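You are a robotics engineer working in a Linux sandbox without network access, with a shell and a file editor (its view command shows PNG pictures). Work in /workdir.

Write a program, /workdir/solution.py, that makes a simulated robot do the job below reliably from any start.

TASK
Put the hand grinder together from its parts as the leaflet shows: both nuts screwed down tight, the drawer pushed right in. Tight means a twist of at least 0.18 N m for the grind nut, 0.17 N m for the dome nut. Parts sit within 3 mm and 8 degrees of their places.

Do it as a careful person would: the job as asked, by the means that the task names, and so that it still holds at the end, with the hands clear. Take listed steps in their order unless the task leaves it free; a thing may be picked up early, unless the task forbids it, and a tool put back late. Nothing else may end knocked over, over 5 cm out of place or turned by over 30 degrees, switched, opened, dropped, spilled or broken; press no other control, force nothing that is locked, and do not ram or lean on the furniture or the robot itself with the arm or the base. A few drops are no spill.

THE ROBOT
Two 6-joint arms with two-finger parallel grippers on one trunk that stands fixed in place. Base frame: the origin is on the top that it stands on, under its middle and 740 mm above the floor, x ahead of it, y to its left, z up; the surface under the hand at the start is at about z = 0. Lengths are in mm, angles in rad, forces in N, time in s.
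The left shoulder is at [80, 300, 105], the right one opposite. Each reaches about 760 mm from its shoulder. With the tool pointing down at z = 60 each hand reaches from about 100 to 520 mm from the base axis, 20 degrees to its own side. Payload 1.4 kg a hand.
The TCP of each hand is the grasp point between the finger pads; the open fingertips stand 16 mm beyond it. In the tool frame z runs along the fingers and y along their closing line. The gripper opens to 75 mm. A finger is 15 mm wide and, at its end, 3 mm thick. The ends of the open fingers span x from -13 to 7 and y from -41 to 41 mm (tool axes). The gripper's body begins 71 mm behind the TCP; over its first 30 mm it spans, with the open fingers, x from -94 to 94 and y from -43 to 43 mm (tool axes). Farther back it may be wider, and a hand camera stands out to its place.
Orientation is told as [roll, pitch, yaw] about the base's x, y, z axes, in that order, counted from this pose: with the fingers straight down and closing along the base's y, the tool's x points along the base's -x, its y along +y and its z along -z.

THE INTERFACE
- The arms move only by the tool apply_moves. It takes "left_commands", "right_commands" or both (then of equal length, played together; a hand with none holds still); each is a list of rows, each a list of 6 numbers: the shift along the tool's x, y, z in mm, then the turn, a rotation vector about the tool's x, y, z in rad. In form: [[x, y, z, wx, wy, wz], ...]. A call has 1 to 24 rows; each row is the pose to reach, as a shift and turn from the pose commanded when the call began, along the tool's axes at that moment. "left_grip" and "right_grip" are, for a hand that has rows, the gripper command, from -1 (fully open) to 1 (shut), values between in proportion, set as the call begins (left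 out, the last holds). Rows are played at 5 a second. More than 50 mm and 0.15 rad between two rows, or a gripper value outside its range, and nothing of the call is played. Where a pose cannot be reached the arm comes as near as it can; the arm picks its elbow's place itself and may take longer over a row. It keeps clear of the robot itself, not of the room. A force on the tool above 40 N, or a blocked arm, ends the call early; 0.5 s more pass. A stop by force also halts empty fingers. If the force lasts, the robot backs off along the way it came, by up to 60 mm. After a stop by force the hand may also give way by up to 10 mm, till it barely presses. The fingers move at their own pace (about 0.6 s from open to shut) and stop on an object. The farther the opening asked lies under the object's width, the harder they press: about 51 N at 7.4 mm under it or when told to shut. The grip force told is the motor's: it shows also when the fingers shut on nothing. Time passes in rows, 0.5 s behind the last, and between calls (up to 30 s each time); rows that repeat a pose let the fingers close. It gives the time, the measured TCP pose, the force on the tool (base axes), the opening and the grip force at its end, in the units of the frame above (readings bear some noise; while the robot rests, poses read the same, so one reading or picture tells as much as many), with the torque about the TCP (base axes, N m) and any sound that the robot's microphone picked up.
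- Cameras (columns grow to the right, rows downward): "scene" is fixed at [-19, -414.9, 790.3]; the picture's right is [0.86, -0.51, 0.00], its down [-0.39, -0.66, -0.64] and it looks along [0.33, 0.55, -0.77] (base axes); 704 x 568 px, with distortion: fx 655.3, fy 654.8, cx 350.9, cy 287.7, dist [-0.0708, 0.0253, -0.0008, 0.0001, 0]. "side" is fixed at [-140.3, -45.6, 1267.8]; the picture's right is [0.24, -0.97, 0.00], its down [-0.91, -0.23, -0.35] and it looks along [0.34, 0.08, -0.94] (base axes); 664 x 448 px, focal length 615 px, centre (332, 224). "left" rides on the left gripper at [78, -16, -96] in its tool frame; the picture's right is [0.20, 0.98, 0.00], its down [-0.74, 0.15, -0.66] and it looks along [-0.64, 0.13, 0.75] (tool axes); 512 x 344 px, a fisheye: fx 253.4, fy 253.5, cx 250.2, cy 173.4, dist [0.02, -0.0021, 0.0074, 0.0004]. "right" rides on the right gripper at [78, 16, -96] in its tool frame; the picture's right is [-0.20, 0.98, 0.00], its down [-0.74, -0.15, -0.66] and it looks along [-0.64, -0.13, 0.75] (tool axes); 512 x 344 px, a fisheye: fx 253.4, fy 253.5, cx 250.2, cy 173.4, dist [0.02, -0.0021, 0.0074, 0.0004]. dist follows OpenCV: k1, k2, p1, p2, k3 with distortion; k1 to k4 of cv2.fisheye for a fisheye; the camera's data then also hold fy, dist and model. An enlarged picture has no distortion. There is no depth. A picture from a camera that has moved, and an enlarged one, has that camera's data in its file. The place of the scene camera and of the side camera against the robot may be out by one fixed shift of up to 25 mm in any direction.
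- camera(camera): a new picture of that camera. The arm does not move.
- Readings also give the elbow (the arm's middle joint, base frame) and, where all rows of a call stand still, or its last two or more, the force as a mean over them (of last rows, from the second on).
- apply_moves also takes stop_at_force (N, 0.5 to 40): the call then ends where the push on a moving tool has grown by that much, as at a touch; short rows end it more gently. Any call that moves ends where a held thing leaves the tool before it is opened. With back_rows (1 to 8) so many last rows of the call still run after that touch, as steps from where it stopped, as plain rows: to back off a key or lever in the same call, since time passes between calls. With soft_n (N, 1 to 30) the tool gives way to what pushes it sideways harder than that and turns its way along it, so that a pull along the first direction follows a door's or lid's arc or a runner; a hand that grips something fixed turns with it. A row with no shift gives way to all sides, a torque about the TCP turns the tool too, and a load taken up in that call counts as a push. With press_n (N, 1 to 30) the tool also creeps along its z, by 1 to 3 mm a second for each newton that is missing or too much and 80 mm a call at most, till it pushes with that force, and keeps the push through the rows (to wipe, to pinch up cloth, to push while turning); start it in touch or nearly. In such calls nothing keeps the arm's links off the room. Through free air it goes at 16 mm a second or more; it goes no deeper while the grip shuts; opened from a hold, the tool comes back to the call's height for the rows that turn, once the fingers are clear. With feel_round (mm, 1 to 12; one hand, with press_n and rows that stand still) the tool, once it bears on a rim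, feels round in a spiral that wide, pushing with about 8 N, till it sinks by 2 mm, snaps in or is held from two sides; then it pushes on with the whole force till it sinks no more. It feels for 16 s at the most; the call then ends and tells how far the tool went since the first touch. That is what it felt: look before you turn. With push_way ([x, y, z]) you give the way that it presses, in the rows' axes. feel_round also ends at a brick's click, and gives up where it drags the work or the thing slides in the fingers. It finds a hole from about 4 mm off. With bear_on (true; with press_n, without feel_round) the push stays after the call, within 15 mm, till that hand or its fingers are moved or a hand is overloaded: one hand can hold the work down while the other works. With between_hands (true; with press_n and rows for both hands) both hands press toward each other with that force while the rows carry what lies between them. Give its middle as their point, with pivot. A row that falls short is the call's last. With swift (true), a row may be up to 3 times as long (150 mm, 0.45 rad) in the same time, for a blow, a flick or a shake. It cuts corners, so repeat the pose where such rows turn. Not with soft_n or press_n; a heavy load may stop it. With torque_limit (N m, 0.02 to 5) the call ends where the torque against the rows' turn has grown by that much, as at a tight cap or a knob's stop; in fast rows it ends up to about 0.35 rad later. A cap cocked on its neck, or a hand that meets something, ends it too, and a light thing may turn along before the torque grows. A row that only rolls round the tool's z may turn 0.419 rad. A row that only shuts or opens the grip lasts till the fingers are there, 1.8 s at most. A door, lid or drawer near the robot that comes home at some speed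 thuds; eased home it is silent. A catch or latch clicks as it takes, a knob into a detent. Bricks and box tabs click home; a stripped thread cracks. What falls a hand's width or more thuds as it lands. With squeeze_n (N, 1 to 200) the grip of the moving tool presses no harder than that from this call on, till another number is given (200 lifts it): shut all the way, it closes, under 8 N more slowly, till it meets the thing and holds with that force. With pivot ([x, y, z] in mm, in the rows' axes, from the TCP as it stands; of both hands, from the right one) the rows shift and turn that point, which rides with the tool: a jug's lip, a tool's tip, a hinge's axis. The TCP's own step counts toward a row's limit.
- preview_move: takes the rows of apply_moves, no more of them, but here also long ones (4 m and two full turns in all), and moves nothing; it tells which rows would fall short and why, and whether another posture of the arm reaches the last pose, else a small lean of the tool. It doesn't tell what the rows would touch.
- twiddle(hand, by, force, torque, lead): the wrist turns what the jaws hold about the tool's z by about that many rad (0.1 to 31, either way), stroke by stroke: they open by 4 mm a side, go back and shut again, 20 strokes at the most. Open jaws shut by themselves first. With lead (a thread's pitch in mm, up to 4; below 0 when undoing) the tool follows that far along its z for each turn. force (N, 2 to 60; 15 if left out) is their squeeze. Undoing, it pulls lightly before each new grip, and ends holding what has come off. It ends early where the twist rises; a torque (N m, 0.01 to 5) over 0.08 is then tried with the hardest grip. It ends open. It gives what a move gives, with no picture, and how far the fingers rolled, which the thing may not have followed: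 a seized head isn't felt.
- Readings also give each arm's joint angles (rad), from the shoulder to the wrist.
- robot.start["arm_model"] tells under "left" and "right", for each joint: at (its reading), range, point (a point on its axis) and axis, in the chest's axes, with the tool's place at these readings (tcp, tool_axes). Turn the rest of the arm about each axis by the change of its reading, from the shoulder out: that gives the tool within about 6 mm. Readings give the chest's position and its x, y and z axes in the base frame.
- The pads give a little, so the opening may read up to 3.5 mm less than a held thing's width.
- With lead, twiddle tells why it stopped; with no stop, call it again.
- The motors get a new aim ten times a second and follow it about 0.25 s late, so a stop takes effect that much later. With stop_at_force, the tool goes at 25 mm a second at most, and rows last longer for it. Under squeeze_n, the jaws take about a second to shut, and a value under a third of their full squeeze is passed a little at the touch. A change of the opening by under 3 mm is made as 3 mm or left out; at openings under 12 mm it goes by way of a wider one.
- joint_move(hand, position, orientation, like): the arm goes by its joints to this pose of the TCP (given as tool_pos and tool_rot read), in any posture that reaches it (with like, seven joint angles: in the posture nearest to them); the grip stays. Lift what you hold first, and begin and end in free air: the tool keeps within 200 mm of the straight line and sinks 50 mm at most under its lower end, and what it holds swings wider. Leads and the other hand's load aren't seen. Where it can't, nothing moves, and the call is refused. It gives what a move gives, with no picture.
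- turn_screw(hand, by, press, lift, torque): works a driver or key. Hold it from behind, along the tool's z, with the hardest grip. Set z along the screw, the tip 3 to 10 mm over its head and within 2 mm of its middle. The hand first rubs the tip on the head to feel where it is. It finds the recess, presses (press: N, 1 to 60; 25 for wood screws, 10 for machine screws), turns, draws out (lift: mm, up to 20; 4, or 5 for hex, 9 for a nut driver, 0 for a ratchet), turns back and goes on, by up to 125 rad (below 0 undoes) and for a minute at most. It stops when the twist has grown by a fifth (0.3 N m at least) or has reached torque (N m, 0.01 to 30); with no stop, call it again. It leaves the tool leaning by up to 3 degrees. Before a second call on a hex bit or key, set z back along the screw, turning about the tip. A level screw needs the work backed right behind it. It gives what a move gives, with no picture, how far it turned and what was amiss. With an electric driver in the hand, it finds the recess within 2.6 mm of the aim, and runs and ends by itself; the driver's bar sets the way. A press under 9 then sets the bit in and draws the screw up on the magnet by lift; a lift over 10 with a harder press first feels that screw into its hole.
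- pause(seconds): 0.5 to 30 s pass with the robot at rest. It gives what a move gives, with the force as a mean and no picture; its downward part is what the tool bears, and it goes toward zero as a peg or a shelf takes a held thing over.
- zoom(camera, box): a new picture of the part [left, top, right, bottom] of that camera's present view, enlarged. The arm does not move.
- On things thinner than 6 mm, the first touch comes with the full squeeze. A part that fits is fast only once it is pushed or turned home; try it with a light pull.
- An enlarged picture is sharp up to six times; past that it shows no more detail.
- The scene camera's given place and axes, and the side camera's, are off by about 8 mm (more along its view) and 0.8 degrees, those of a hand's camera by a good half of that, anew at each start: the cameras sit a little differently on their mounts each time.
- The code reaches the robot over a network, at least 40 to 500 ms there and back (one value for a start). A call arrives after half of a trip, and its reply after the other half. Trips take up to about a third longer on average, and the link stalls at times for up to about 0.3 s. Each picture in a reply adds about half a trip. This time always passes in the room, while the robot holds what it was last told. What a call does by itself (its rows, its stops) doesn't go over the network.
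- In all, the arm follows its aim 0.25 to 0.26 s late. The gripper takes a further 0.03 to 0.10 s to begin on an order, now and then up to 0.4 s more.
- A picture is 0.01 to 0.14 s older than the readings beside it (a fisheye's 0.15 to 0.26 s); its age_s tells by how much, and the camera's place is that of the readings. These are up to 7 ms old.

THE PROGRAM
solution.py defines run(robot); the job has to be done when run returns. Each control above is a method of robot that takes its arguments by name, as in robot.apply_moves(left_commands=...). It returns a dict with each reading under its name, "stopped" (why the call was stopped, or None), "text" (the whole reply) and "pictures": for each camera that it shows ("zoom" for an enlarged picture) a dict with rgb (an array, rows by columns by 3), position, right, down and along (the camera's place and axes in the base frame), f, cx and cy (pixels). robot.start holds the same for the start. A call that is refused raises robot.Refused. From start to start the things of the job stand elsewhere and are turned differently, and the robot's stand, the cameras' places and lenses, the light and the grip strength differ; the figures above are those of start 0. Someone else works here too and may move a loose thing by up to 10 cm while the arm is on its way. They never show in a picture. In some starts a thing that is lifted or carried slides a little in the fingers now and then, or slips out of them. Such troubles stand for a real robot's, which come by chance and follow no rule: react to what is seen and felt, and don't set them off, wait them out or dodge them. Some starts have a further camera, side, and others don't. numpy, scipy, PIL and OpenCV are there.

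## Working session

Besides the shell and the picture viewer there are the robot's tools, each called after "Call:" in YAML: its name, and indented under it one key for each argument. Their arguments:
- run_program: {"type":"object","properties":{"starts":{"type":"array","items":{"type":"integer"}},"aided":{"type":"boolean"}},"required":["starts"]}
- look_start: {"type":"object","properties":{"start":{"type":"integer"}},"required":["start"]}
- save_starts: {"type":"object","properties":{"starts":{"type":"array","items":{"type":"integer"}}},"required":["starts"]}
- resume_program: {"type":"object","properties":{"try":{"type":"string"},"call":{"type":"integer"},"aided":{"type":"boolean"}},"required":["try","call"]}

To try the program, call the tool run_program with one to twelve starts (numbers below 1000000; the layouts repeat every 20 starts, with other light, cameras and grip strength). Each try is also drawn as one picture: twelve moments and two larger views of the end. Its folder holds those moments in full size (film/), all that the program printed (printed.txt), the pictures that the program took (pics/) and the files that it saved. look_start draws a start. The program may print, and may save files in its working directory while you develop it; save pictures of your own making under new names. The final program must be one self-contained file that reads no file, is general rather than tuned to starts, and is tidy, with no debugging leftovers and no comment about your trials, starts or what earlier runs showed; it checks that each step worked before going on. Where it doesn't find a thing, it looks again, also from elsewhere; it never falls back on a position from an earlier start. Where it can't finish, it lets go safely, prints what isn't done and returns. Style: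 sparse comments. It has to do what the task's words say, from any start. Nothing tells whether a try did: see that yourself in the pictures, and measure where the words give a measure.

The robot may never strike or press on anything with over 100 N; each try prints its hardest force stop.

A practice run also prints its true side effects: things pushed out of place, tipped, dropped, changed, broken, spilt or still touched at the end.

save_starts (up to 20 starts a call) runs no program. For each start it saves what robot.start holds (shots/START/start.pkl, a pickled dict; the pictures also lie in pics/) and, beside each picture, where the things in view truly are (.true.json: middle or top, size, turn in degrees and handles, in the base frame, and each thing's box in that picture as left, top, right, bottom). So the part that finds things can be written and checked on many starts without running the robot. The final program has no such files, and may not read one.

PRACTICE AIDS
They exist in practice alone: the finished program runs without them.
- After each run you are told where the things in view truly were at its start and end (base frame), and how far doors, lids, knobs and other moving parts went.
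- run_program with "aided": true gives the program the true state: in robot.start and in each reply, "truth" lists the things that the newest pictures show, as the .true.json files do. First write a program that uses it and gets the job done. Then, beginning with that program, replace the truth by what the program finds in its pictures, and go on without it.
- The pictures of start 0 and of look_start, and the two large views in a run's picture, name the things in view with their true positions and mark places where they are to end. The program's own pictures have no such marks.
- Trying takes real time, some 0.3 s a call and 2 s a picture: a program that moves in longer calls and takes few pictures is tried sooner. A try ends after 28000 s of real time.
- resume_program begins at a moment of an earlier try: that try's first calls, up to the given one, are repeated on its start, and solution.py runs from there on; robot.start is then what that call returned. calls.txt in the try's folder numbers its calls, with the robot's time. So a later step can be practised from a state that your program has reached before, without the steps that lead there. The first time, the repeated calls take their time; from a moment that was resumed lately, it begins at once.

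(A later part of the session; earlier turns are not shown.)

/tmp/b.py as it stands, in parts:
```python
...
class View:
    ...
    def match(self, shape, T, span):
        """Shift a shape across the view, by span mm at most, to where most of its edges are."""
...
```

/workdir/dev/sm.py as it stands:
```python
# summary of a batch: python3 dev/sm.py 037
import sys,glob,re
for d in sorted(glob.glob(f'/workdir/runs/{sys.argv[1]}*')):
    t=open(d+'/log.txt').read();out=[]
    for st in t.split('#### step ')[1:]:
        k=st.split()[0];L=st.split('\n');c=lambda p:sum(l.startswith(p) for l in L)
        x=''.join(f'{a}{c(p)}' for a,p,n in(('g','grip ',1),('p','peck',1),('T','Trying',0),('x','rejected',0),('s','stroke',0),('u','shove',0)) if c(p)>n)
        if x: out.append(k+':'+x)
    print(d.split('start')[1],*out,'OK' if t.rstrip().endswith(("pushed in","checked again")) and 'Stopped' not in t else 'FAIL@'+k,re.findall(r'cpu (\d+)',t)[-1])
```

Call:
run_program:
  starts: [126,136,135,137,138,139,140,141,142,144,146,147]

```text
start 126: the program ran to its end; ended at 1277 s after 627 calls; force stops 0; side effects: none; picture: runs/060_start126/film.png
truly, at the start (base frame, mm): hand grinder body middle [391.0, 33.0, 93.0], turned 87.0 degrees; cone burr middle [268.0, 24.0, 21.0], turned -110.0 degrees; ring burr middle [205.0, 146.0, 20.0], turned 13.0 degrees; copper hopper middle [276.0, -91.0, 36.0], turned 97.0 degrees; lock ring middle [163.0, 11.0, 5.0], turned -88.0 degrees; hand grinder crank middle [270.0, 203.0, 28.0], turned 100.0 degrees; hand grinder drawer middle [425.0, -136.0, 31.0], turned 35.0 degrees; grind nut middle [192.0, -37.0, 15.0], turned 141.0 degrees; dome nut middle [239.0, -174.0, 20.0], turned -166.0 degrees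; green staff t-shirt middle [324.0, 455.0, 40.0], its own corners (two of the hem, then the upper outer ends) [[401.0, 355.0, 2.0], [204.0, 456.0, 2.0], [212.0, 440.0, 19.0], [377.0, 463.0, 1.0]], the middle of its top edge [246.0, 501.0, 11.0], 14% lying open; grinder parts board middle [318.0, -3.0, 5.0], turned -83.0 degrees; grinder leaflet middle [591.0, -15.0, 133.0], turned -82.0 degrees; label printer cover middle [758.0, 471.0, 246.0], turned to -0.0 degrees (shut 0.0, open 100.0); coffee filter bag middle [786.0, 134.0, 168.0], turned 108.0 degrees
truly, at the end (base frame, mm): hand grinder body middle [394.0, 31.0, 93.0], turned -27.0 degrees; cone burr middle [393.0, 28.0, 85.0], turned -131.0 degrees; ring burr middle [393.0, 28.0, 84.0], turned 4.0 degrees; copper hopper middle [392.0, 28.0, 108.0], turned 155.0 degrees; lock ring middle [393.0, 29.0, 149.0], turned 31.0 degrees; hand grinder crank middle [431.0, 10.0, 172.0], turned -26.0 degrees; hand grinder drawer middle [382.0, 8.0, 45.0], turned -27.0 degrees; grind nut middle [393.0, 28.0, 139.0], turned 112.0 degrees; dome nut middle [393.0, 28.0, 176.0], turned -134.0 degrees; green staff t-shirt middle [324.0, 455.0, 40.0], its own corners (two of the hem, then the upper outer ends) [[401.0, 355.0, 2.0], [204.0, 456.0, 2.0], [212.0, 440.0, 19.0], [377.0, 463.0, 1.0]], the middle of its top edge [246.0, 501.0, 11.0], 14% lying open; grinder parts board middle [318.0, -3.0, 5.0], turned -83.0 degrees
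truly, parts that move: label printer cover turns from 0 (shut) to 100 (open) degrees: -0 at the start, -0 to -0 on the way, -0 at the end
Done: the crank checked again

start 136: the program ran to its end; ended at 1207 s after 541 calls; force stops 0; side effects: none; picture: runs/060_start136/film.png
truly, at the start (base frame, mm): hand grinder body middle [370.0, 90.0, 93.0], turned -88.0 degrees; cone burr middle [328.0, 187.0, 21.0], turned 23.0 degrees; ring burr middle [398.0, 222.0, 20.0], turned -168.0 degrees; copper hopper middle [249.0, 110.0, 36.0], turned -94.0 degrees; lock ring middle [216.0, 34.0, 15.0], turned 133.0 degrees; hand grinder crank middle [234.0, 255.0, 28.0], turned 5.0 degrees; hand grinder drawer middle [394.0, -60.0, 31.0], turned 2.0 degrees; grind nut middle [280.0, -4.0, 15.0], turned 158.0 degrees; dome nut middle [183.0, -124.0, 14.0], turned 91.0 degrees; grinder parts board middle [332.0, 89.0, 5.0], turned -88.0 degrees; green staff t-shirt middle [414.0, 535.0, 40.0], its own corners (two of the hem, then the upper outer ends) [[477.0, 426.0, 2.0], [296.0, 554.0, 2.0], [301.0, 537.0, 19.0], [467.0, 536.0, 1.0]], the middle of its top edge [343.0, 592.0, 11.0], 14% lying open; grinder leaflet middle [613.0, 76.0, 133.0], turned -92.0 degrees; label roll middle [832.0, 385.0, 189.0], turned 88.0 degrees
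truly, at the end (base frame, mm): hand grinder body middle [371.0, 90.0, 93.0], turned -88.0 degrees; cone burr middle [368.0, 89.0, 85.0], turned 84.0 degrees; ring burr middle [368.0, 90.0, 84.0], turned -134.0 degrees; copper hopper middle [367.0, 90.0, 108.0], turned -87.0 degrees; lock ring middle [367.0, 90.0, 149.0], turned 164.0 degrees; hand grinder crank middle [370.0, 48.0, 172.0], turned -87.0 degrees; hand grinder drawer middle [345.0, 89.0, 45.0], turned -88.0 degrees; grind nut middle [368.0, 90.0, 139.0], turned 155.0 degrees; dome nut middle [368.0, 90.0, 176.0], turned -152.0 degrees; grinder parts board middle [332.0, 89.0, 5.0], turned -88.0 degrees
Trying again: the crank is not where it was
Done: the crank checked again

start 135: the program ran to its end; ended at 1305 s after 579 calls; force stops 0; side effects: none; picture: runs/060_start135/film.png
truly, at the start (base frame, mm): hand grinder body middle [358.0, 114.0, 93.0], turned -1.0 degrees; cone burr middle [180.0, -87.0, 21.0], turned -108.0 degrees; ring burr middle [244.0, 112.0, 20.0], turned 114.0 degrees; copper hopper middle [220.0, 305.0, 36.0], turned 83.0 degrees; lock ring middle [179.0, 61.0, 15.0], turned -15.0 degrees; hand grinder crank middle [270.0, -77.0, 28.0], turned -94.0 degrees; hand grinder drawer middle [363.0, -117.0, 31.0], turned 75.0 degrees; grind nut middle [164.0, -14.0, 13.0], turned -108.0 degrees; dome nut middle [201.0, -134.0, 20.0], turned -94.0 degrees; grinder leaflet middle [614.0, 173.0, 133.0], turned -96.0 degrees; green staff t-shirt middle [447.0, 532.0, 40.0], its own corners (two of the hem, then the upper outer ends) [[499.0, 417.0, 2.0], [330.0, 561.0, 2.0], [334.0, 544.0, 19.0], [500.0, 528.0, 1.0]], the middle of its top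 edge [381.0, 595.0, 11.0], 14% lying open; grinder parts board middle [315.0, 77.0, 5.0], turned -94.0 degrees
truly, at the end (base frame, mm): hand grinder body middle [358.0, 114.0, 93.0], turned -1.0 degrees; cone burr middle [358.0, 110.0, 85.0], turned -74.0 degrees; ring burr middle [357.0, 110.0, 84.0], turned 112.0 degrees; copper hopper middle [358.0, 111.0, 108.0], turned 1.0 degrees; lock ring middle [357.0, 110.0, 149.0], turned 11.0 degrees; hand grinder crank middle [400.0, 110.0, 172.0], turned -1.0 degrees; hand grinder drawer middle [358.0, 88.0, 45.0], turned -1.0 degrees; grind nut middle [358.0, 110.0, 139.0], turned 135.0 degrees; dome nut middle [358.0, 110.0, 176.0], turned -53.0 degrees; grinder parts board middle [315.0, 77.0, 5.0], turned -94.0 degrees; grinder leaflet middle [614.0, 173.0, 133.0], turned -96.0 degrees
Done: the crank checked again

start 137: the program ran to its end; ended at 1186 s after 589 calls; force stops 0; side effects: none; picture: runs/060_start137/film.png
truly, at the start (base frame, mm): hand grinder body middle [363.0, -5.0, 93.0], turned -82.0 degrees; cone burr middle [263.0, -25.0, 21.0], turned 173.0 degrees; ring burr middle [238.0, 147.0, 20.0], turned 85.0 degrees; copper hopper middle [399.0, 211.0, 36.0], turned -169.0 degrees; lock ring middle [276.0, -189.0, 15.0], turned 159.0 degrees; hand grinder crank middle [312.0, -171.0, 28.0], turned -82.0 degrees; hand grinder drawer middle [418.0, -164.0, 31.0], turned -82.0 degrees; grind nut middle [194.0, -72.0, 15.0], turned 55.0 degrees; dome nut middle [256.0, -240.0, 20.0], turned -82.0 degrees; green staff t-shirt middle [338.0, 461.0, 40.0], its own corners (two of the hem, then the upper outer ends) [[415.0, 361.0, 2.0], [218.0, 462.0, 2.0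], [225.0, 446.0, 19.0], [390.0, 469.0, 1.0]], the middle of its top edge [259.0, 507.0, 11.0], 14% lying open; grinder parts board middle [325.0, -11.0, 5.0], turned -82.0 degrees; grinder leaflet middle [600.0, -8.0, 133.0], turned -82.0 degrees; coffee filter bag middle [798.0, 139.0, 168.0], turned 108.0 degrees; label printer cover middle [772.0, 476.0, 246.0], turned to -0.0 degrees (shut 0.0, open 100.0)
truly, at the end (base frame, mm): hand grinder body middle [363.0, -5.0, 93.0], turned -82.0 degrees; cone burr middle [360.0, -6.0, 85.0], turned 176.0 degrees; ring burr middle [360.0, -6.0, 84.0], turned 81.0 degrees; copper hopper middle [360.0, -5.0, 108.0], turned 100.0 degrees; lock ring middle [360.0, -5.0, 149.0], turned 145.0 degrees; hand grinder crank middle [366.0, -48.0, 172.0], turned -82.0 degrees; hand grinder drawer middle [337.0, -9.0, 45.0], turned -82.0 degrees; grind nut middle [360.0, -6.0, 139.0], turned 63.0 degrees; dome nut middle [360.0, -6.0, 176.0], turned -36.0 degrees; green staff t-shirt middle [338.0, 461.0, 40.0], its own corners (two of the hem, then the upper outer ends) [[415.0, 361.0, 2.0], [218.0, 462.0, 2.0], [225.0, 446.0, 19.0], [390.0, 469.0, 1.0]], the middle of its top edge [259.0, 507.0, 11.0], 14% lying open; grinder parts board middle [325.0, -11.0, 5.0], turned -82.0 degrees
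truly, parts that move: label printer cover turns from 0 (shut) to 100 (open) degrees: -0 at the start, -0 to -0 on the way, -0 at the end
Trying again: the ring burr does not show between the fingers
Trying again: the ring burr is not where it was
Done: the crank checked again

start 138: the program ran to its end; ended at 1141 s after 554 calls; force stops 0; side effects: none; picture: runs/060_start138/film.png
truly, at the start (base frame, mm): hand grinder body middle [344.0, 57.0, 93.0], turned 9.0 degrees; cone burr middle [196.0, 134.0, 21.0], turned 26.0 degrees; ring burr middle [283.0, 221.0, 20.0], turned -153.0 degrees; copper hopper middle [204.0, -99.0, 36.0], turned -24.0 degrees; lock ring middle [228.0, 63.0, 15.0], turned 137.0 degrees; hand grinder crank middle [293.0, -133.0, 28.0], turned -90.0 degrees; hand grinder drawer middle [399.0, -117.0, 31.0], turned 126.0 degrees; grind nut middle [206.0, 9.0, 15.0], turned -160.0 degrees; dome nut middle [201.0, -197.0, 20.0], turned -21.0 degrees; green staff t-shirt middle [372.0, 486.0, 40.0], its own corners (two of the hem, then the upper outer ends) [[442.0, 381.0, 2.0], [252.0, 495.0, 2.0], [258.0, 478.0, 19.0], [424.0, 490.0, 1.0]], the middle of its top edge [296.0, 537.0, 11.0], 14% lying open; grinder parts board middle [328.0, 24.0, 5.0], turned -90.0 degrees; grinder leaflet middle [598.0, -13.0, 133.0], turned -89.0 degrees; label roll middle [799.0, 367.0, 189.0], turned 93.0 degrees; coffee filter bag middle [810.0, 134.0, 168.0], turned 104.0 degrees
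truly, at the end (base frame, mm): hand grinder body middle [345.0, 58.0, 93.0], turned 9.0 degrees; cone burr middle [346.0, 54.0, 85.0], turned 16.0 degrees; ring burr middle [345.0, 54.0, 84.0], turned 156.0 degrees; copper hopper middle [345.0, 54.0, 108.0], turned 11.0 degrees; lock ring middle [345.0, 54.0, 149.0], turned 147.0 degrees; hand grinder crank middle [387.0, 62.0, 172.0], turned 11.0 degrees; hand grinder drawer middle [349.0, 32.0, 45.0], turned 9.0 degrees; grind nut middle [345.0, 54.0, 139.0], turned -179.0 degrees; dome nut middle [345.0, 54.0, 176.0], turned 26.0 degrees; grinder parts board middle [328.0, 24.0, 5.0], turned -90.0 degrees; green staff t-shirt middle [372.0, 486.0, 40.0], its own corners (two of the hem, then the upper outer ends) [[442.0, 381.0, 2.0], [252.0, 495.0, 2.0], [258.0, 478.0, 19.0], [424.0, 490.0, 1.0]], the middle of its top edge [296.0, 537.0, 11.0], 14% lying open
Done: the crank checked again

start 139: the program ran to its end; ended at 1823 s after 954 calls; force stops 0; side effects: none; picture: runs/060_start139/film.png
truly, at the start (base frame, mm): hand grinder body middle [362.0, 4.0, 93.0], turned -175.0 degrees; cone burr middle [200.0, 132.0, 16.0], turned -105.0 degrees; ring burr middle [242.0, 225.0, 20.0], turned 98.0 degrees; copper hopper middle [372.0, 156.0, 36.0], turned -98.0 degrees; lock ring middle [238.0, 1.0, 15.0], turned -178.0 degrees; hand grinder crank middle [298.0, -147.0, 28.0], turned -94.0 degrees; hand grinder drawer middle [403.0, -163.0, 31.0], turned -94.0 degrees; grind nut middle [207.0, -87.0, 15.0], turned -85.0 degrees; dome nut middle [254.0, -186.0, 20.0], turned 120.0 degrees; green staff t-shirt middle [428.0, 449.0, 40.0], its own corners (two of the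 hem, then the upper outer ends) [[489.0, 339.0, 2.0], [309.0, 469.0, 2.0], [315.0, 451.0, 19.0], [481.0, 449.0, 1.0]], the middle of its top edge [357.0, 507.0, 11.0], 14% lying open; grinder parts board middle [345.0, 7.0, 5.0], turned -94.0 degrees; siphon leaflet middle [391.0, 237.0, -187.0], turned -92.0 degrees; grinder leaflet middle [617.0, -8.0, 133.0], turned -90.0 degrees; wheel leaflet middle [601.0, 229.0, -187.0], turned -92.0 degrees; gas charger middle [199.0, 159.0, -278.0], turned -92.0 degrees; siphon bottle middle [124.0, 286.0, -240.0], turned -92.0 degrees
truly, at the end (base frame, mm): hand grinder body middle [365.0, 3.0, 93.0], turned -177.0 degrees; cone burr middle [365.0, 6.0, 85.0], turned 129.0 degrees; ring burr middle [365.0, 6.0, 84.0], turned 75.0 degrees; copper hopper middle [365.0, 6.0, 108.0], turned 179.0 degrees; lock ring middle [366.0, 7.0, 149.0], turned -153.0 degrees; hand grinder crank middle [323.0, 7.0, 172.0], turned 179.0 degrees; hand grinder drawer middle [364.0, 29.0, 45.0], turned -177.0 degrees; grind nut middle [365.0, 6.0, 139.0], turned -99.0 degrees; dome nut middle [365.0, 6.0, 176.0], turned 158.0 degrees; green staff t-shirt middle [428.0, 449.0, 40.0], its own corners (two of the hem, then the upper outer ends) [[489.0, 339.0, 2.0], [309.0, 469.0, 2.0], [315.0, 451.0, 19.0], [481.0, 449.0, 1.0]], the middle of its top edge [357.0, 507.0, 11.0], 14% lying open; grinder parts board middle [346.0, 5.0, 5.0], turned -94.0 degrees
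Trying again: the ring burr is not where it was
Done: the crank checked again

start 140: the program ran to its end; ended at 1534 s after 820 calls; force stops 0; side effects: none; picture: runs/060_start140/film.png
truly, at the start (base frame, mm): hand grinder body middle [395.0, 14.0, 93.0], turned 139.0 degrees; cone burr middle [224.0, 151.0, 21.0], turned 167.0 degrees; ring burr middle [305.0, 310.0, 17.0], turned 61.0 degrees; copper hopper middle [458.0, 165.0, 36.0], turned 120.0 degrees; lock ring middle [220.0, -65.0, 15.0], turned -154.0 degrees; hand grinder crank middle [228.0, 59.0, 28.0], turned 90.0 degrees; hand grinder drawer middle [371.0, -134.0, 31.0], turned -101.0 degrees; grind nut middle [191.0, -27.0, 15.0], turned 0.0 degrees; dome nut middle [198.0, -176.0, 20.0], turned 154.0 degrees; green staff t-shirt middle [462.0, 492.0, 40.0], its own corners (two of the hem, then the upper outer ends) [[515.0, 377.0, 2.0], [345.0, 520.0, 2.0], [349.0, 502.0, 19.0], [515.0, 488.0, 1.0]], the middle of its top edge [395.0, 555.0, 11.0], 14% lying open; grinder parts board middle [333.0, 42.0, 5.0], turned -101.0 degrees; grinder leaflet middle [629.0, 44.0, 133.0], turned -95.0 degrees
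truly, at the end (base frame, mm): hand grinder body middle [397.0, 15.0, 93.0], turned -133.0 degrees; cone burr middle [394.0, 17.0, 85.0], turned -158.0 degrees; ring burr middle [394.0, 17.0, 84.0], turned -12.0 degrees; copper hopper middle [394.0, 17.0, 108.0], turned 49.0 degrees; lock ring middle [395.0, 18.0, 149.0], turned -118.0 degrees; hand grinder crank middle [364.0, -12.0, 172.0], turned -136.0 degrees; hand grinder drawer middle [378.0, 33.0, 45.0], turned -134.0 degrees; grind nut middle [394.0, 17.0, 139.0], turned 38.0 degrees; dome nut middle [394.0, 17.0, 176.0], turned -172.0 degrees; grinder parts board middle [334.0, 41.0, 5.0], turned -101.0 degrees
Trying again: it did not work in several tries
Done: the crank checked again

start 141: the program ran to its end; ended at 1310 s after 560 calls; force stops 0; side effects: none; picture: runs/060_start141/film.png
truly, at the start (base frame, mm): hand grinder body middle [390.0, 163.0, 93.0], turned 24.0 degrees; cone burr middle [464.0, 359.0, 14.0], turned -92.0 degrees; ring burr middle [226.0, 167.0, 20.0], turned -160.0 degrees; copper hopper middle [259.0, 383.0, 36.0], turned -59.0 degrees; lock ring middle [279.0, 62.0, 15.0], turned -94.0 degrees; hand grinder crank middle [182.0, 39.0, 18.0], turned -80.0 degrees; hand grinder drawer middle [383.0, -21.0, 31.0], turned 126.0 degrees; grind nut middle [246.0, 103.0, 15.0], turned 22.0 degrees; dome nut middle [280.0, -81.0, 20.0], turned 62.0 degrees; grinder parts board middle [320.0, 169.0, 5.0], turned -85.0 degrees; grinder leaflet middle [588.0, 194.0, 133.0], turned -85.0 degrees; green staff t-shirt middle [335.0, 626.0, 40.0], its own corners (two of the hem, then the upper outer ends) [[410.0, 525.0, 2.0], [214.0, 629.0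, 2.0], [222.0, 613.0, 19.0], [387.0, 633.0, 1.0]], the middle of its top edge [257.0, 674.0, 11.0], 14% lying open; coffee filter bag middle [790.0, 296.0, 168.0], turned 107.0 degrees; label roll middle [768.0, 528.0, 189.0], turned 95.0 degrees
truly, at the end (base frame, mm): hand grinder body middle [390.0, 163.0, 93.0], turned 23.0 degrees; cone burr middle [391.0, 159.0, 85.0], turned 11.0 degrees; ring burr middle [390.0, 160.0, 84.0], turned 175.0 degrees; copper hopper middle [390.0, 159.0, 108.0], turned -155.0 degrees; lock ring middle [390.0, 160.0, 149.0], turned -89.0 degrees; hand grinder crank middle [430.0, 176.0, 172.0], turned 23.0 degrees; hand grinder drawer middle [399.0, 139.0, 45.0], turned 23.0 degrees; grind nut middle [391.0, 159.0, 139.0], turned 39.0 degrees; dome nut middle [391.0, 159.0, 176.0], turned 96.0 degrees; grinder parts board middle [320.0, 169.0, 5.0], turned -85.0 degrees; grinder leaflet middle [588.0, 194.0, 133.0], turned -85.0 degrees
Trying again: the right arm cannot reach
Done: the crank checked again

start 142: the program ran to its end; ended at 634 s after 351 calls; force stops 0; side effects: none; picture: runs/060_start142/film.png
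truly, at the start (base frame, mm): hand grinder body middle [368.0, -41.0, 93.0], turned -91.0 degrees; cone burr middle [304.0, 135.0, 21.0], turned -152.0 degrees; ring burr middle [309.0, 223.0, 16.0], turned 144.0 degrees; copper hopper middle [415.0, 89.0, 36.0], turned -96.0 degrees; lock ring middle [176.0, 16.0, 5.0], turned 162.0 degrees; hand grinder crank middle [225.0, -17.0, 28.0], turned 75.0 degrees; hand grinder drawer middle [412.0, -229.0, 31.0], turned 142.0 degrees; grind nut middle [182.0, -130.0, 12.0], turned 71.0 degrees; dome nut middle [278.0, -275.0, 20.0], turned 28.0 degrees; green staff t-shirt middle [399.0, 412.0, 40.0], its own corners (two of the hem, then the upper outer ends) [[461.0, 303.0, 2.0], [280.0, 430.0, 2.0], [285.0, 413.0, 19.0], [452.0, 413.0, 1.0]], the middle of its top edge [327.0, 470.0, 11.0], 14% lying open; grinder parts board middle [330.0, -40.0, 5.0], turned -91.0 degrees; grinder leaflet middle [602.0, -63.0, 133.0], turned -92.0 degrees; label roll middle [817.0, 264.0, 189.0], turned 89.0 degrees
truly, at the end (base frame, mm): hand grinder body middle [368.0, -41.0, 93.0], turned -91.0 degrees; cone burr middle [364.0, -41.0, 85.0], turned 175.0 degrees; ring burr middle [364.0, -41.0, 84.0], turned 48.0 degrees; copper hopper middle [365.0, -40.0, 108.0], turned -91.0 degrees; lock ring middle [176.0, 16.0, 5.0], turned 162.0 degrees; hand grinder crank middle [226.0, -17.0, 28.0], turned 75.0 degrees; hand grinder drawer middle [412.0, -229.0, 31.0], turned 142.0 degrees; grind nut middle [383.0, -33.0, 104.0], turned -146.0 degrees; dome nut middle [278.0, -275.0, 20.0], turned 28.0 degrees; green staff t-shirt middle [399.0, 412.0, 40.0], its own corners (two of the hem, then the upper outer ends) [[461.0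, 303.0, 2.0], [280.0, 430.0, 2.0], [285.0, 413.0, 19.0], [452.0, 413.0, 1.0]], the middle of its top edge [327.0, 469.0, 11.0], 14% lying open; grinder parts board middle [330.0, -40.0, 5.0], turned -91.0 degrees
truly, parts that move: label printer cover turns from 0 (shut) to 100 (open) degrees: -0 at the start, -0 to -0 on the way, -0 at the end
Trying again: the grind nut was not gripped
Trying again: the grind nut is not where it was
Trying again: the grind nut does not show between the fingers
Stopped, as it did not work in several tries. Not done: the grind nut

start 144: the program ran to its end; ended at 1283 s after 565 calls; force stops 0; side effects: none; picture: runs/060_start144/film.png
truly, at the start (base frame, mm): hand grinder body middle [338.0, 36.0, 93.0], turned -97.0 degrees; cone burr middle [303.0, 251.0, 21.0], turned -53.0 degrees; ring burr middle [218.0, 180.0, 20.0], turned -91.0 degrees; copper hopper middle [433.0, 230.0, 36.0], turned 170.0 degrees; lock ring middle [235.0, 71.0, 15.0], turned -174.0 degrees; hand grinder crank middle [125.0, 16.0, 13.0], turned 86.0 degrees; hand grinder drawer middle [351.0, -132.0, 31.0], turned -97.0 degrees; grind nut middle [234.0, -38.0, 15.0], turned 154.0 degrees; dome nut middle [234.0, -194.0, 20.0], turned 43.0 degrees; green staff t-shirt middle [408.0, 474.0, 40.0], its own corners (two of the hem, then the upper outer ends) [[461.0, 360.0, 2.0], [291.0, 502.0, 2.0], [295.0, 485.0, 19.0], [461.0, 471.0, 1.0]], the middle of its top edge [342.0, 537.0, 11.0], 14% lying open; grinder parts board middle [300.0, 40.0, 5.0], turned -97.0 degrees; grinder leaflet middle [570.0, 0.0, 133.0], turned -96.0 degrees; label roll middle [812.0, 291.0, 189.0], turned 84.0 degrees
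truly, at the end (base frame, mm): hand grinder body middle [338.0, 35.0, 93.0], turned -97.0 degrees; cone burr middle [334.0, 36.0, 85.0], turned -72.0 degrees; ring burr middle [334.0, 36.0, 84.0], turned -129.0 degrees; copper hopper middle [334.0, 36.0, 108.0], turned 85.0 degrees; lock ring middle [334.0, 36.0, 149.0], turned -156.0 degrees; hand grinder crank middle [330.0, -6.0, 172.0], turned -97.0 degrees; hand grinder drawer middle [312.0, 39.0, 45.0], turned -97.0 degrees; grind nut middle [335.0, 36.0, 139.0], turned 143.0 degrees; dome nut middle [335.0, 36.0, 176.0], turned 88.0 degrees; grinder parts board middle [300.0, 40.0, 5.0], turned -97.0 degrees; green staff t-shirt middle [408.0, 474.0, 40.0], its own corners (two of the hem, then the upper outer ends) [[461.0, 360.0, 2.0], [291.0, 502.0, 2.0], [295.0, 485.0, 19.0], [461.0, 471.0, 1.0]], the middle of its top edge [342.0, 537.0, 11.0], 14% lying open
Trying again: a part slipped out of the right hand
Done: the crank checked again

start 146: the program ran to its end; ended at 1341 s after 628 calls; force stops 0; side effects: none; picture: runs/060_start146/film.png
truly, at the start (base frame, mm): hand grinder body middle [391.0, 33.0, 93.0], turned 87.0 degrees; cone burr middle [268.0, 24.0, 21.0], turned -110.0 degrees; ring burr middle [205.0, 146.0, 20.0], turned 13.0 degrees; copper hopper middle [276.0, -91.0, 36.0], turned 97.0 degrees; lock ring middle [163.0, 11.0, 5.0], turned -88.0 degrees; hand grinder crank middle [270.0, 203.0, 28.0], turned 100.0 degrees; hand grinder drawer middle [425.0, -136.0, 31.0], turned 35.0 degrees; grind nut middle [192.0, -37.0, 15.0], turned 141.0 degrees; dome nut middle [239.0, -174.0, 20.0], turned -166.0 degrees; green staff t-shirt middle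 [324.0, 455.0, 40.0], its own corners (two of the hem, then the upper outer ends) [[401.0, 355.0, 2.0], [204.0, 456.0, 2.0], [212.0, 440.0, 19.0], [377.0, 463.0, 1.0]], the middle of its top edge [246.0, 501.0, 11.0], 14% lying open; grinder parts board middle [318.0, -3.0, 5.0], turned -83.0 degrees; grinder leaflet middle [591.0, -15.0, 133.0], turned -82.0 degrees; label roll middle [759.0, 365.0, 189.0], turned 97.0 degrees; label printer cover middle [758.0, 471.0, 246.0], turned to -0.0 degrees (shut 0.0, open 100.0); coffee filter bag middle [786.0, 134.0, 168.0], turned 108.0 degrees
truly, at the end (base frame, mm): hand grinder body middle [397.0, 32.0, 93.0], turned -18.0 degrees; cone burr middle [396.0, 28.0, 85.0], turned -121.0 degrees; ring burr middle [396.0, 29.0, 84.0], turned -7.0 degrees; copper hopper middle [395.0, 29.0, 108.0], turned 164.0 degrees; lock ring middle [396.0, 29.0, 149.0], turned 33.0 degrees; hand grinder crank middle [436.0, 15.0, 172.0], turned -19.0 degrees; hand grinder drawer middle [390.0, 7.0, 45.0], turned -18.0 degrees; grind nut middle [396.0, 29.0, 139.0], turned 103.0 degrees; dome nut middle [396.0, 29.0, 176.0], turned -171.0 degrees; green staff t-shirt middle [324.0, 455.0, 40.0], its own corners (two of the hem, then the upper outer ends) [[401.0, 355.0, 2.0], [204.0, 456.0, 2.0], [212.0, 440.0, 19.0], [377.0, 463.0, 1.0]], the middle of its top edge [246.0, 501.0, 11.0], 14% lying open; grinder parts board middle [318.0, -3.0, 5.0], turned -83.0 degrees
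truly, parts that move: label printer cover turns from 0 (shut) to 100 (open) degrees: -0 at the start, -0 to -0 on the way, -0 at the end
Trying again: a part slipped out of the right hand
Done: the crank checked again

start 147: the program ran to its end; ended at 1265 s after 606 calls; force stops 0; side effects: none; picture: runs/060_start147/film.png
truly, at the start (base frame, mm): hand grinder body middle [434.0, 13.0, 93.0], turned -108.0 degrees; cone burr middle [222.0, -36.0, 21.0], turned 148.0 degrees; ring burr middle [244.0, 275.0, 20.0], turned 109.0 degrees; copper hopper middle [388.0, 239.0, 36.0], turned 36.0 degrees; lock ring middle [234.0, 116.0, 15.0], turned -109.0 degrees; hand grinder crank middle [250.0, 32.0, 28.0], turned -31.0 degrees; hand grinder drawer middle [406.0, -119.0, 31.0], turned -96.0 degrees; grind nut middle [283.0, -53.0, 15.0], turned 54.0 degrees; dome nut middle [200.0, -144.0, 20.0], turned 128.0 degrees; green staff t-shirt middle [472.0, 498.0, 40.0], its own corners (two of the hem, then the upper outer ends) [[525.0, 384.0, 2.0], [354.0, 526.0, 2.0], [358.0, 508.0, 19.0], [524.0, 494.0, 1.0]], the middle of its top edge [405.0, 560.0, 11.0], 14% lying open; grinder parts board middle [353.0, 52.0, 5.0], turned -96.0 degrees; grinder leaflet middle [632.0, 21.0, 133.0], turned -97.0 degrees
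truly, at the end (base frame, mm): hand grinder body middle [435.0, 13.0, 93.0], turned -108.0 degrees; cone burr middle [432.0, 13.0, 85.0], turned 134.0 degrees; ring burr middle [431.0, 14.0, 84.0], turned 147.0 degrees; copper hopper middle [431.0, 14.0, 108.0], turned 74.0 degrees; lock ring middle [432.0, 14.0, 149.0], turned -121.0 degrees; hand grinder crank middle [417.0, -26.0, 172.0], turned -110.0 degrees; hand grinder drawer middle [410.0, 21.0, 45.0], turned -108.0 degrees; grind nut middle [431.0, 14.0, 139.0], turned 91.0 degrees; dome nut middle [431.0, 14.0, 176.0], turned 167.0 degrees; grinder parts board middle [353.0, 52.0, 5.0], turned -96.0 degrees
Done: the crank checked again
```

```bash
cd /workdir; python3 dev/sm.py 060; dev/lg 060_start142 4 | cut -c1-170 | grep -v "^weigh" | head -75
```

```text
126 5:s18 8:g2 10:s16 12:s4 14:g2 OK 252
135 4:p2 5:s20 10:s14 12:s5 14:g2 OK 201
136 5:s19 8:g2T1 10:s13 12:s6 14:x2 OK 233
137 2:g3T2 5:s19 6:p3 10:s15 12:s4 14:g2 OK 224
138 5:s17 10:s16 12:s2 14:g2 OK 210
139 2:g3T1 5:s17 10:s13 12:s5 15:s2 17:s2 19:s2 21:s2 23:s2 OK 306
140 3:x1 5:s19 8:g2 10:s15 12:s8 14:T1 15:g2p3 OK 289
141 1:g2 5:s18 8:g2 10:s15 12:s4 14:g2T1x1 OK 252
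142 4:g10T6x7 FAIL@4 110
144 2:g2T1 5:s17 10:s15 12:s6 14:g2 OK 243
146 5:s18 8:g3T1 10:s15 12:s6 14:g2 OK 277
147 1:p2 5:s20 8:g2 9:g2 10:s15 12:s8 OK 214
#### step 4 fit ('grind nut',) call 134 cpu 110
grip grind nut right 0.4 0.22 0.4 phi 40.0 tilt 26.46 30.0
inspect grind nut 0.89 0.74 True 2.87
low look <g73 g68> [-0.23 -3.97 -3.83 -0.01 0.02 0.03]
at grip [-0.86 -0.64 0.37 -0.01 0.01 0.]
width 28.1
in hand right <g73> [3.24 0.31 11.02] 29.55
body left <b71>
body left <b71>
rejected left grind nut [3.81 -0.07 12.06 -0.01 0. -0.02] 67.52
sight left <f52!15 b75 g51!67> [-7.9 -10.75 43.39] 4.32
sight right <b67 g71> [0.08 -8.63 36.83] 1.5
rejected scene fingers [-7.07 1.44 9.17 0.01 -0.02 -0.] 52.23
rejected scene grind nut [5.99 4.35 15.95 0.01 0.01 -0.01] 48.43
sight scene <f84!52 b70!19 g64!48> [0.06 -8.5 36.89] 1.5
sight side <f00 b90 g00> [0.06 -8.53 36.9] 1.5
rejected left fingers [3.41 -2.62 9.66 -0.01 -0.01 0.] 56.54
rejected left grind nut [5. 0.08 10.91 0.04 -0. -0.01] 72.47
sight left <f71!56 b75 g53!72> [-0.35 0.01 47.87] 1.63
sight right <b46 g71> [-0.68 0.97 52.55] 1.44
rejected scene fingers [-6.2 -0.85 4.61 0. -0.01 -0.01] 43.41
rejected scene grind nut [3.43 2.75 10.04 0.01 0.02 -0.01] 48.52
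sight scene <f84!43 b68 g65!48> [-0.69 0.98 52.54] 1.44
sight side <f00 b82 g00> [-0.69 0.98 52.55] 1.44
peck [0. 0.] 33 [31.43 1.15 0. 0.]
lowered [29.37 11.72 0.08 0.]
seat grind nut ['le', 'sc', 'si'] <g00 g26 g23 g00 g26 g27 g00 g26 g14 g00 g16 g09 g00 g27 g26 g00> [18.44 0. 0. 0.] 3.5
seat grind nut ['ri', 'le', 'sc', 'si'] <g17 g23 g09 g36 g18 g19 g16 g37 g16 g19 g16 g37 g37 g36 g25 g23> [0. 0. 0. 0.] 3.5
found grind nut left [530.2 146.52 15.27] 100.41
grip grind nut left 1.94 1.73 1.94 phi 60.0 tilt 40.93 30.0
inspect grind nut 0.3 0.44 False 5.89
low look <f91 b84 f88 b82 b85!17 b84 f89 b78 f83 b81!15 b86 b82 g74 g44 g38> [-4.09 -1.03 0.47 0.06 0. 0.13]
at grip [0.38 0.61 0.13 -0. 0.01 0.]
width 7.2
Trying again: the grind nut was not gripped
grip grind nut left 2.98 2.86 2.98 phi 50.0 tilt 47.51 30.0
inspect grind nut 0.27 0.37 False 10.75
Trying again: the grind nut is not where it was
found grind nut right [478.3 -265.11 13.85] 46.84
grip grind nut right 1.15 0.79 1.15 phi 70.0 tilt 28.68 30.0
inspect grind nut 0.55 0.45 False 7.19
low look <b84 f89 b78 f83 b81 b88 b82 f90 b73!29 f87 b76 b86 b84 g68 g45 g35!39> [1.73 1.53 -10.35 0.02 -0.07 0.03]
at grip [1.55 0.26 3.97 -0. -0.01 0.]
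width 0.0
Trying again: the grind nut was not gripped
grip grind nut right 2.88 2.26 2.88 phi 60.0 tilt 18.2 30.0
inspect grind nut 0.58 0.53 False 17.18
grip grind nut right 2.68 2.32 2.68 phi 70.0 tilt 38.26 30.0
inspect grind nut 0.54 0.47 False 5.01
low look <g53!17 g46 g22>
Trying again: the grind nut does not show between the fingers
grip grind nut right 3.53 3.17 3.53 phi 70.0 tilt 41.86 30.0
inspect grind nut 0.61 0.51 False 13.34
low look <g50 g38!101> [3.54 -10.15 -5.96 -0.03 -0.29 0.]
at grip [-0.19 -1.18 0.35 -0. 0.01 -0.]
width 0.0
Trying again: the grind nut was not gripped
grip grind nut right 3.78 3.51 3.78 phi 50.0 tilt 38.1 30.0
inspect grind nut 0.58 0.61 False 12.61
grip grind nut right 3.54 3.2 3.54 phi 60.0 tilt 43.42 30.0
inspect grind nut 0.52 0.59 False 9.3
low look <g61 g58 g43!31> [12.74 0.37 -3.54 0.03 0.11 0.05]
at grip [0.21 0.56 3.11 0. 0. -0.]
width 0.0
Trying again: the grind nut was not gripped
grip grind nut right 4.24 3.84 4.24 phi 80.0 tilt 43.01 30.0
inspect grind nut 0.52 0.56 False 10.17
Stopped, as it did not work in several tries. Not done: the grind nut fitted; the grind nut tightened; the lock ring fitted; room made for the crank; the crank fitted; th
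```

```bash
cd /workdir; cat > dev/tr.py <<'E'
# python3 dev/tr.py RUN first_sheet row0 nrows
import cv2,numpy as np,sys,os
r,s,a,n=sys.argv[1],*map(int,sys.argv[2:])
I=[cv2.imread(f'/workdir/runs/{r}/tr/{i:02d}.jpg') for i in range(s,s+3) if os.path.exists(f'/workdir/runs/{r}/tr/{i:02d}.jpg')]
cv2.imwrite('/workdir/pics/m.png',np.vstack([i for i in I if i.shape[1]==I[0].shape[1]])[170*a:170*(a+n)])
E
python3 dev/tr.py 060_start142 3 1 5; dev/lg 060_start142 | sed -n 1,62p | cut -c1-150 | grep -v -E "^(weigh|Done|width|at grip|twin)"
```

```text
rejected scene board [-5.12 1.47 -15.04 0.01 -0.09 -0.] 60.95
found body left [365.66 -35.3 93.07] 0.06
found hopper side [411.36 95.38 36.02] 0.04
found drawer left [409.7 -225.22 30.14] 0.08
found crank side [221.72 -11.97 27.88] 0.03
found ring burr right [304.13 227.74 18.03] 18.91
found lock ring right [172.12 21.77 4.99] 0.01
found dome nut left [274.24 -270.37 19.9] 0.01
found grind nut left [178.91 -119.2 18.82] 33.8
found cone burr right [299.92 141.43 20.99] 0.03
#### step 0 turn_body () call 37 cpu 82
turn costs [1.87]
#### step 1 fit ('cone burr',) call 37 cpu 82
grip cone burr left 1.74 0.79 1.74 phi 40.0 tilt 40.0 29.0
inspect cone burr 0.77 0.72 True 11.06
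low look <b67 b77 b70 b74 b69 b77 h82 d71 c74 r79 l70 d75 g71 c64 c72 c69> [-2.88 -2.6 -0.11 -0.01 -0.01 0.09]
in hand left <c64> [-0.23 0.24 9.73] 0.96
body right <b75>
body right <b73>
sight right <f56 b71 c43> [-4.48 6.23 118.27] 2.26
sight left <b75 c70> [-5.57 7.01 116.64] 0.54
sight right <f67 b70 c51> [0.22 -0.3 106.51] 0.76
sight left <b74 c63> [-0.25 -0.11 105.97] 0.43
peck [0. 0.] 92.5 [92.91 1.01 0. 0.]
lowered [8.19 0.68 0.01 0.]
seat cone burr ['ri', 'sc', 'si'] <b71 b69 b80 c77 c80 c00 c78 c80 c00 c78 c80 c00 c80 c77 c00> [-0.02 0.39 0.77 0.] 0.64
#### step 2 fit ('ring burr',) call 67 cpu 92
grip ring burr left 0.64 0.35 0.64 phi 50.0 tilt 37.52 44.0
inspect ring burr 0.94 0.8 True 1.52
low look <r80 r78> [-1.78 2.74 -1.47 0. -0.05 -0.12]
in hand left <r73> [6.65 -0.1 14.73] 17.35
body right <b74>
body right <b74>
sight right <f68 b70 r66> [-5.3 -2.02 110.69] 1.48
sight left <b78 r72> [-6.51 -1.81 108.36] 0.41
sight right <f60 b63 r62> [-0.36 -1.11 16.77] 1.13
sight left <b79 r75> [-0.19 -1.41 18.51] 0.44
peck [0. 0.] 5 [7.28 1.37 0.01 0.]
lowered [1.82 1.3 0. 0.]
seat ring burr ['ri', 'sc', 'si'] <b75 b70 b82 r69 r77 r77 r68 r76 r77 r77 r76 r67> [-0.34 1.02 0.45 0.] 0.58
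#### step 3 fit ('hopper',) call 98 cpu 102
grip hopper left 0.52 0.04 0.52 phi 40.0 tilt 40.03 20
inspect hopper 0.83 0.81 True 1.36
low look <h81 h76> [-0.86 0.63 0.02 -0. -0. -0.]
```

View /workdir/pics/m.png

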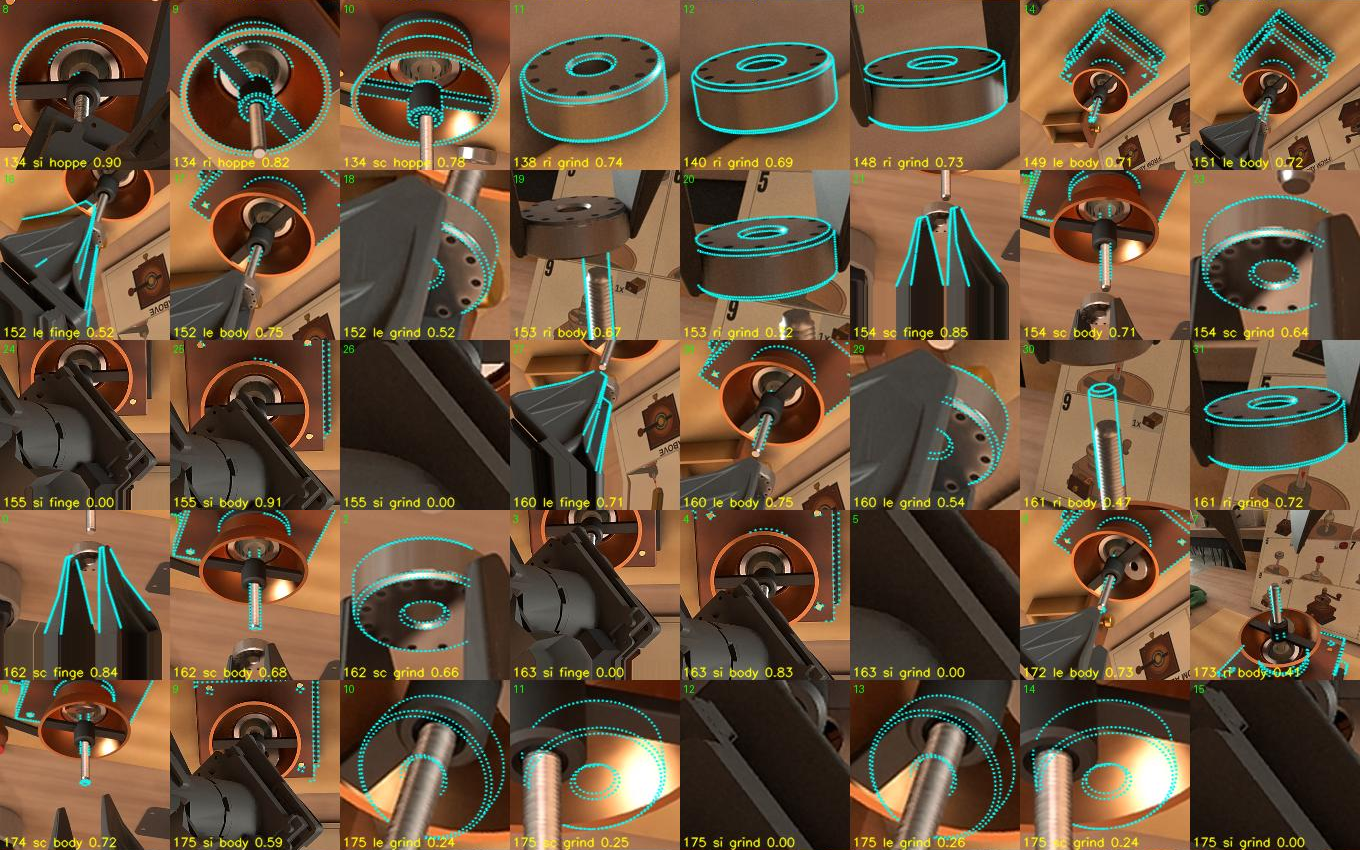

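```bash
cd /workdir; python3 - <<'E'
import glob,re,collections,numpy as np
F=collections.defaultdict(list);LO=collections.defaultdict(list);B=collections.defaultdict(list)
for d in sorted(glob.glob('runs/05[5-8]*')+glob.glob('runs/060*')):
    try: t=open(d+'/log.txt').read()
    except: continue
    for st in t.split('#### step ')[1:]:
        m=re.match(r"\d+ fit \('([a-z ]+)'",st)
        if not m: continue
        for l in st.split('\n'):
            if l.startswith('sight'):
                f=re.findall(r'<f(\d\d)(!\d+)?',l)
                if f: F[l.split()[1] in('left','right')].append(int(f[0][0]))
                if f and f[0][1]: print(d[5:],m[1],re.findall(r'sight \w+ <.*>',l)[0])
                b=re.findall(r'<b(\d\d)',l)
                if b: B[m[1]].append(int(b[0]))
            if l.startswith('lowered'): LO[m[1]].append([float(x) for x in re.findall(r'-?[\d.]+',l)])
for k,v in F.items(): v=np.array(v);print(k,len(v),np.histogram(v,[0,1,42,50,55,60,66,100])[0])
for k,v in LO.items(): v=np.array(v);print(k,len(v),'out',np.sort(v[:,0])[[0,-3,-2,-1]],'aside',np.sort(v[:,1])[-3:],'tilt',np.sort(v[:,2])[-2:],'own b',np.sort(B[k])[:8])
E
```

```text
057_start117 ring burr sight right <f42!44 b61 r56!43>
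057_start117 lock ring sight left <f65!16 b70 l56>
058_start127 ring burr sight scene <f78!27 b73 r78>
058_start130 crank sight right <f67!16 b76 c70>
058_start133 cone burr sight right <f67!16 b77 c60>
060_start142 grind nut sight left <f52!15 b75 g51!67>
060_start142 grind nut sight scene <f84!52 b70!19 g64!48>
060_start142 grind nut sight left <f71!56 b75 g53!72>
060_start142 grind nut sight scene <f84!43 b68 g65!48>
True 564 [  9   0  13  24  45  58 415]
False 178 [76  1  6  3  1  9 82]
cone burr 35 out [ 6.97 11.17 13.85 14.48] aside [1.91 2.42 2.44] tilt [0.01 0.02] own b [54 57 60 61 62 62 62 63]
ring burr 35 out [0.35 4.55 5.48 8.12] aside [1.73 3.06 5.46] tilt [0.03 0.03] own b [28 31 32 33 35 35 39 40]
hopper 36 out [-0.83  0.97  0.98  1.1 ] aside [1.52 1.68 2.31] tilt [0.01 0.01] own b [ 0  0  0  0 16 26 29 33]
grind nut 35 out [ 5.94  7.89  7.94 29.37] aside [ 1.77  1.81 11.72] tilt [0.01 0.08] own b [46 55 61 64 64 64 67 67]
lock ring 33 out [-0.78  2.    2.16 12.84] aside [1.13 1.13 1.3 ] tilt [0.01 0.16] own b [52 52 54 55 56 59 60 61]
crank 33 out [-1.32  1.22  1.29  4.04] aside [2.14 2.2  2.32] tilt [0.01 0.03] own b [41 43 43 44 46 48 48 49]
dome nut 33 out [4.34 7.73 7.87 8.39] aside [1.73 2.06 4.25] tilt [0.03 0.09] own b [22 25 26 30 31 34 40 40]
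drawer 32 out [45.51 47.76 47.97 48.12] aside [2.27 3.73 4.56] tilt [0.01 0.01] own b [ 0  0 44 48 49 51 51 51]
```

```bash
cd /workdir; dev/lg 060_start139 11 16 | cut -c1-170 | sed -E 's/<[^>]*>//' | head -48; echo; dev/lg 060_start140 11 15 | cut -c1-170 | sed -E 's/<[^>]*>//' | grep -v "^stroke" | head -40
```

```text
#### step 11 line_up_crank () call 416 cpu 190
seat crank ['ri', 'le', 'sc', 'si']  [0.5 0.41 4.34 5.87] 0.44
body left 
crank knob right 0.55 23.0 [0.79 0.29 -0.49 -0. -0. 0.]
seat crank ['ri', 'le', 'sc', 'si']  [0.22 0.7 4.56 2.71] 0.47
Done: the crank lined up
#### step 12 screw ('dome nut',) call 435 cpu 195
arc left 0.55 [0.34 -1.96]
body right 
height  0.97 1.22 [-0.11 0.87 -1.04]
stroke 0 False True 1.22 turned 2.29 w 21.7 21.7 [1.28 -0.1 -0.03]
stroke 1 False True 0.76 turned 2.29 w 21.7 21.7 [1.38 0.02 -0.63]
stroke 2 False True 0.31 turned 2.29 w 21.9 21.9 [1.67 0.15 -2.61]
stopped: stopped in row 13 (left hand): the torque grew by the amount asked; the commanded pose is now the measured one
stroke 3 True False 0.0 turned 0.37 w 21.5 21.5 [0.91 0.07 -0.34]
stopped: stopped in row 13 (left hand): the torque grew by the amount asked; the commanded pose is now the measured one
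stroke 4 True False 0.0 turned 0.37 w 23.0 21.5 [1.09 -0.07 -0.19]
seat dome nut ['ri', 'le', 'sc']  [-0.57 1.17 4.95 0.] 0.38
Done: the dome nut tightened
#### step 13 check_crank () call 464 cpu 199
seat crank ['ri', 'le', 'sc', 'si']  [-0.47 0.93 0.45 -15.11] 0.41
#### step 14 line_up_crank () call 470 cpu 202
seat crank ['ri', 'le', 'sc', 'si']  [-0.57 0.88 0.4 -15.24] 0.38
body right 
crank knob left 0.55 23.0 [0.32 -0.08 -1.11 -0. 0.01 0.]
seat crank ['ri', 'le', 'sc', 'si']  [-0.33 0.64 0.44 -9.78] 0.4
body right 
crank knob left 0.58 23.0 [0.9 -0.69 -0.21 0. 0. 0.01]
seat crank ['ri', 'le', 'sc', 'si']  [-0.55 0.78 0.39 -1.92] 0.41
body left 
crank knob right 0.58 23.0 [-0.29 -0.62 -0.94 -0.01 0. -0.]
seat crank ['ri', 'le', 'sc', 'si']  [-0.92 0.81 0.48 0.31] 0.45
#### step 15 screw ('dome nut',) call 522 cpu 214
arc left 0.55 [0.34 -1.96]
body right 
height  -0.6 0.31 [-0.39 0.52 -1.05]
stopped: stopped in row 13 (left hand): the torque grew by the amount asked; the commanded pose is now the measured one
stroke 0 True False 0.31 turned 0.35 w 21.7 21.5 [-0.13 0.15 0.81]
stopped: stopped in row 13 (left hand): the torque grew by the amount asked; the commanded pose is now the measured one
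stroke 1 True False 0.24 turned 0.35 w 23.0 21.5 [0.26 0.53 0.99]
seat dome nut ['ri', 'le', 'sc']  [-0.54 0.83 3.84 0.] 0.38
seat crank ['ri', 'le', 'sc', 'si']  [-0.68 0.88 0.47 -9.04] 0.4

#### step 11 line_up_crank () call 474 cpu 209
seat crank ['ri', 'le', 'sc', 'si']  [-0.67 1.11 4.57 6.08] 0.61
body left 
crank knob right 0.43 23.0 [-0.54 0.42 -1.19 -0. 0. 0.]
seat crank ['ri', 'le', 'sc', 'si']  [-0.46 1.01 4.68 1.71] 0.56
Done: the crank lined up
#### step 12 screw ('dome nut',) call 493 cpu 215
arc left 0.7 [0.31 -1.69]
body right 
height  1.3 0.97 [0.74 1.99 -0.9]
height  0.0 -0.29 [0.95 1.16 -0.57]
stopped: stopped in row 7 (left hand): the torque grew by the amount asked; the commanded pose is now the measured one
stopped: stopped in row 22 (left hand): the torque grew by the amount asked; the commanded pose is now the measured one
stopped: stopped in row 3 (left hand): the torque grew by the amount asked; the commanded pose is now the measured one
seat dome nut ['ri', 'le', 'sc', 'si']  [-0.39 1.48 6.76 0.] 0.51
Done: the dome nut tightened
#### step 13 check_crank () call 542 cpu 220
seat crank ['ri', 'le', 'sc', 'si']  [-1.15 0.36 0.9 -8.03] 0.58
#### step 14 line_up_crank () call 547 cpu 223
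seat crank ['ri', 'le', 'sc', 'si']  [-1.24 0.39 0.98 -8.05] 0.52
body left 
crank knob right 0.39 23.0 [1.15 0.03 -1.11 0. 0. -0.]
seat crank ['ri', 'le', 'sc', 'si']  [-1.06 0.71 1. -7.36] 0.53
body left 
crank knob right 0.39 23.0 [-0.39 0.3 -1.06 -0.01 -0. 0.]
seat crank ['ri', 'le', 'sc', 'si']  [-1.16 0.66 1.06 -6.42] 0.53
body left 
crank knob right 0.39 23.0 [0.78 -0.96 -0.4 0. 0. -0.]
seat crank ['ri', 'le', 'sc', 'si']  [-1.13 0.62 1.02 -5.79] 0.52
body left 
crank knob right 0.38 23.0 [-0.4 0.3 0.82 -0. -0. 0.]
seat crank ['ri', 'le', 'sc', 'si']  [-0.97 0.73 0.91 -5.35] 0.52
body left 
crank knob right 0.38 23.0 [0.19 -0.54 -0.76 -0. -0.01 0.]
seat crank ['ri', 'le', 'sc', 'si']  [-0.95 0.78 0.98 -4.72] 0.52
body left 
crank knob right 0.38 23.0 [0.32 1.03 -1.07 -0.01 -0. -0.01]
seat crank ['ri', 'le', 'sc', 'si']  [-0.98 0.69 1.01 -4.34] 0.52
body left 
crank knob right 0.38 23.0 [-0.43 -0.42 -0.93 -0. 0. -0.]
```

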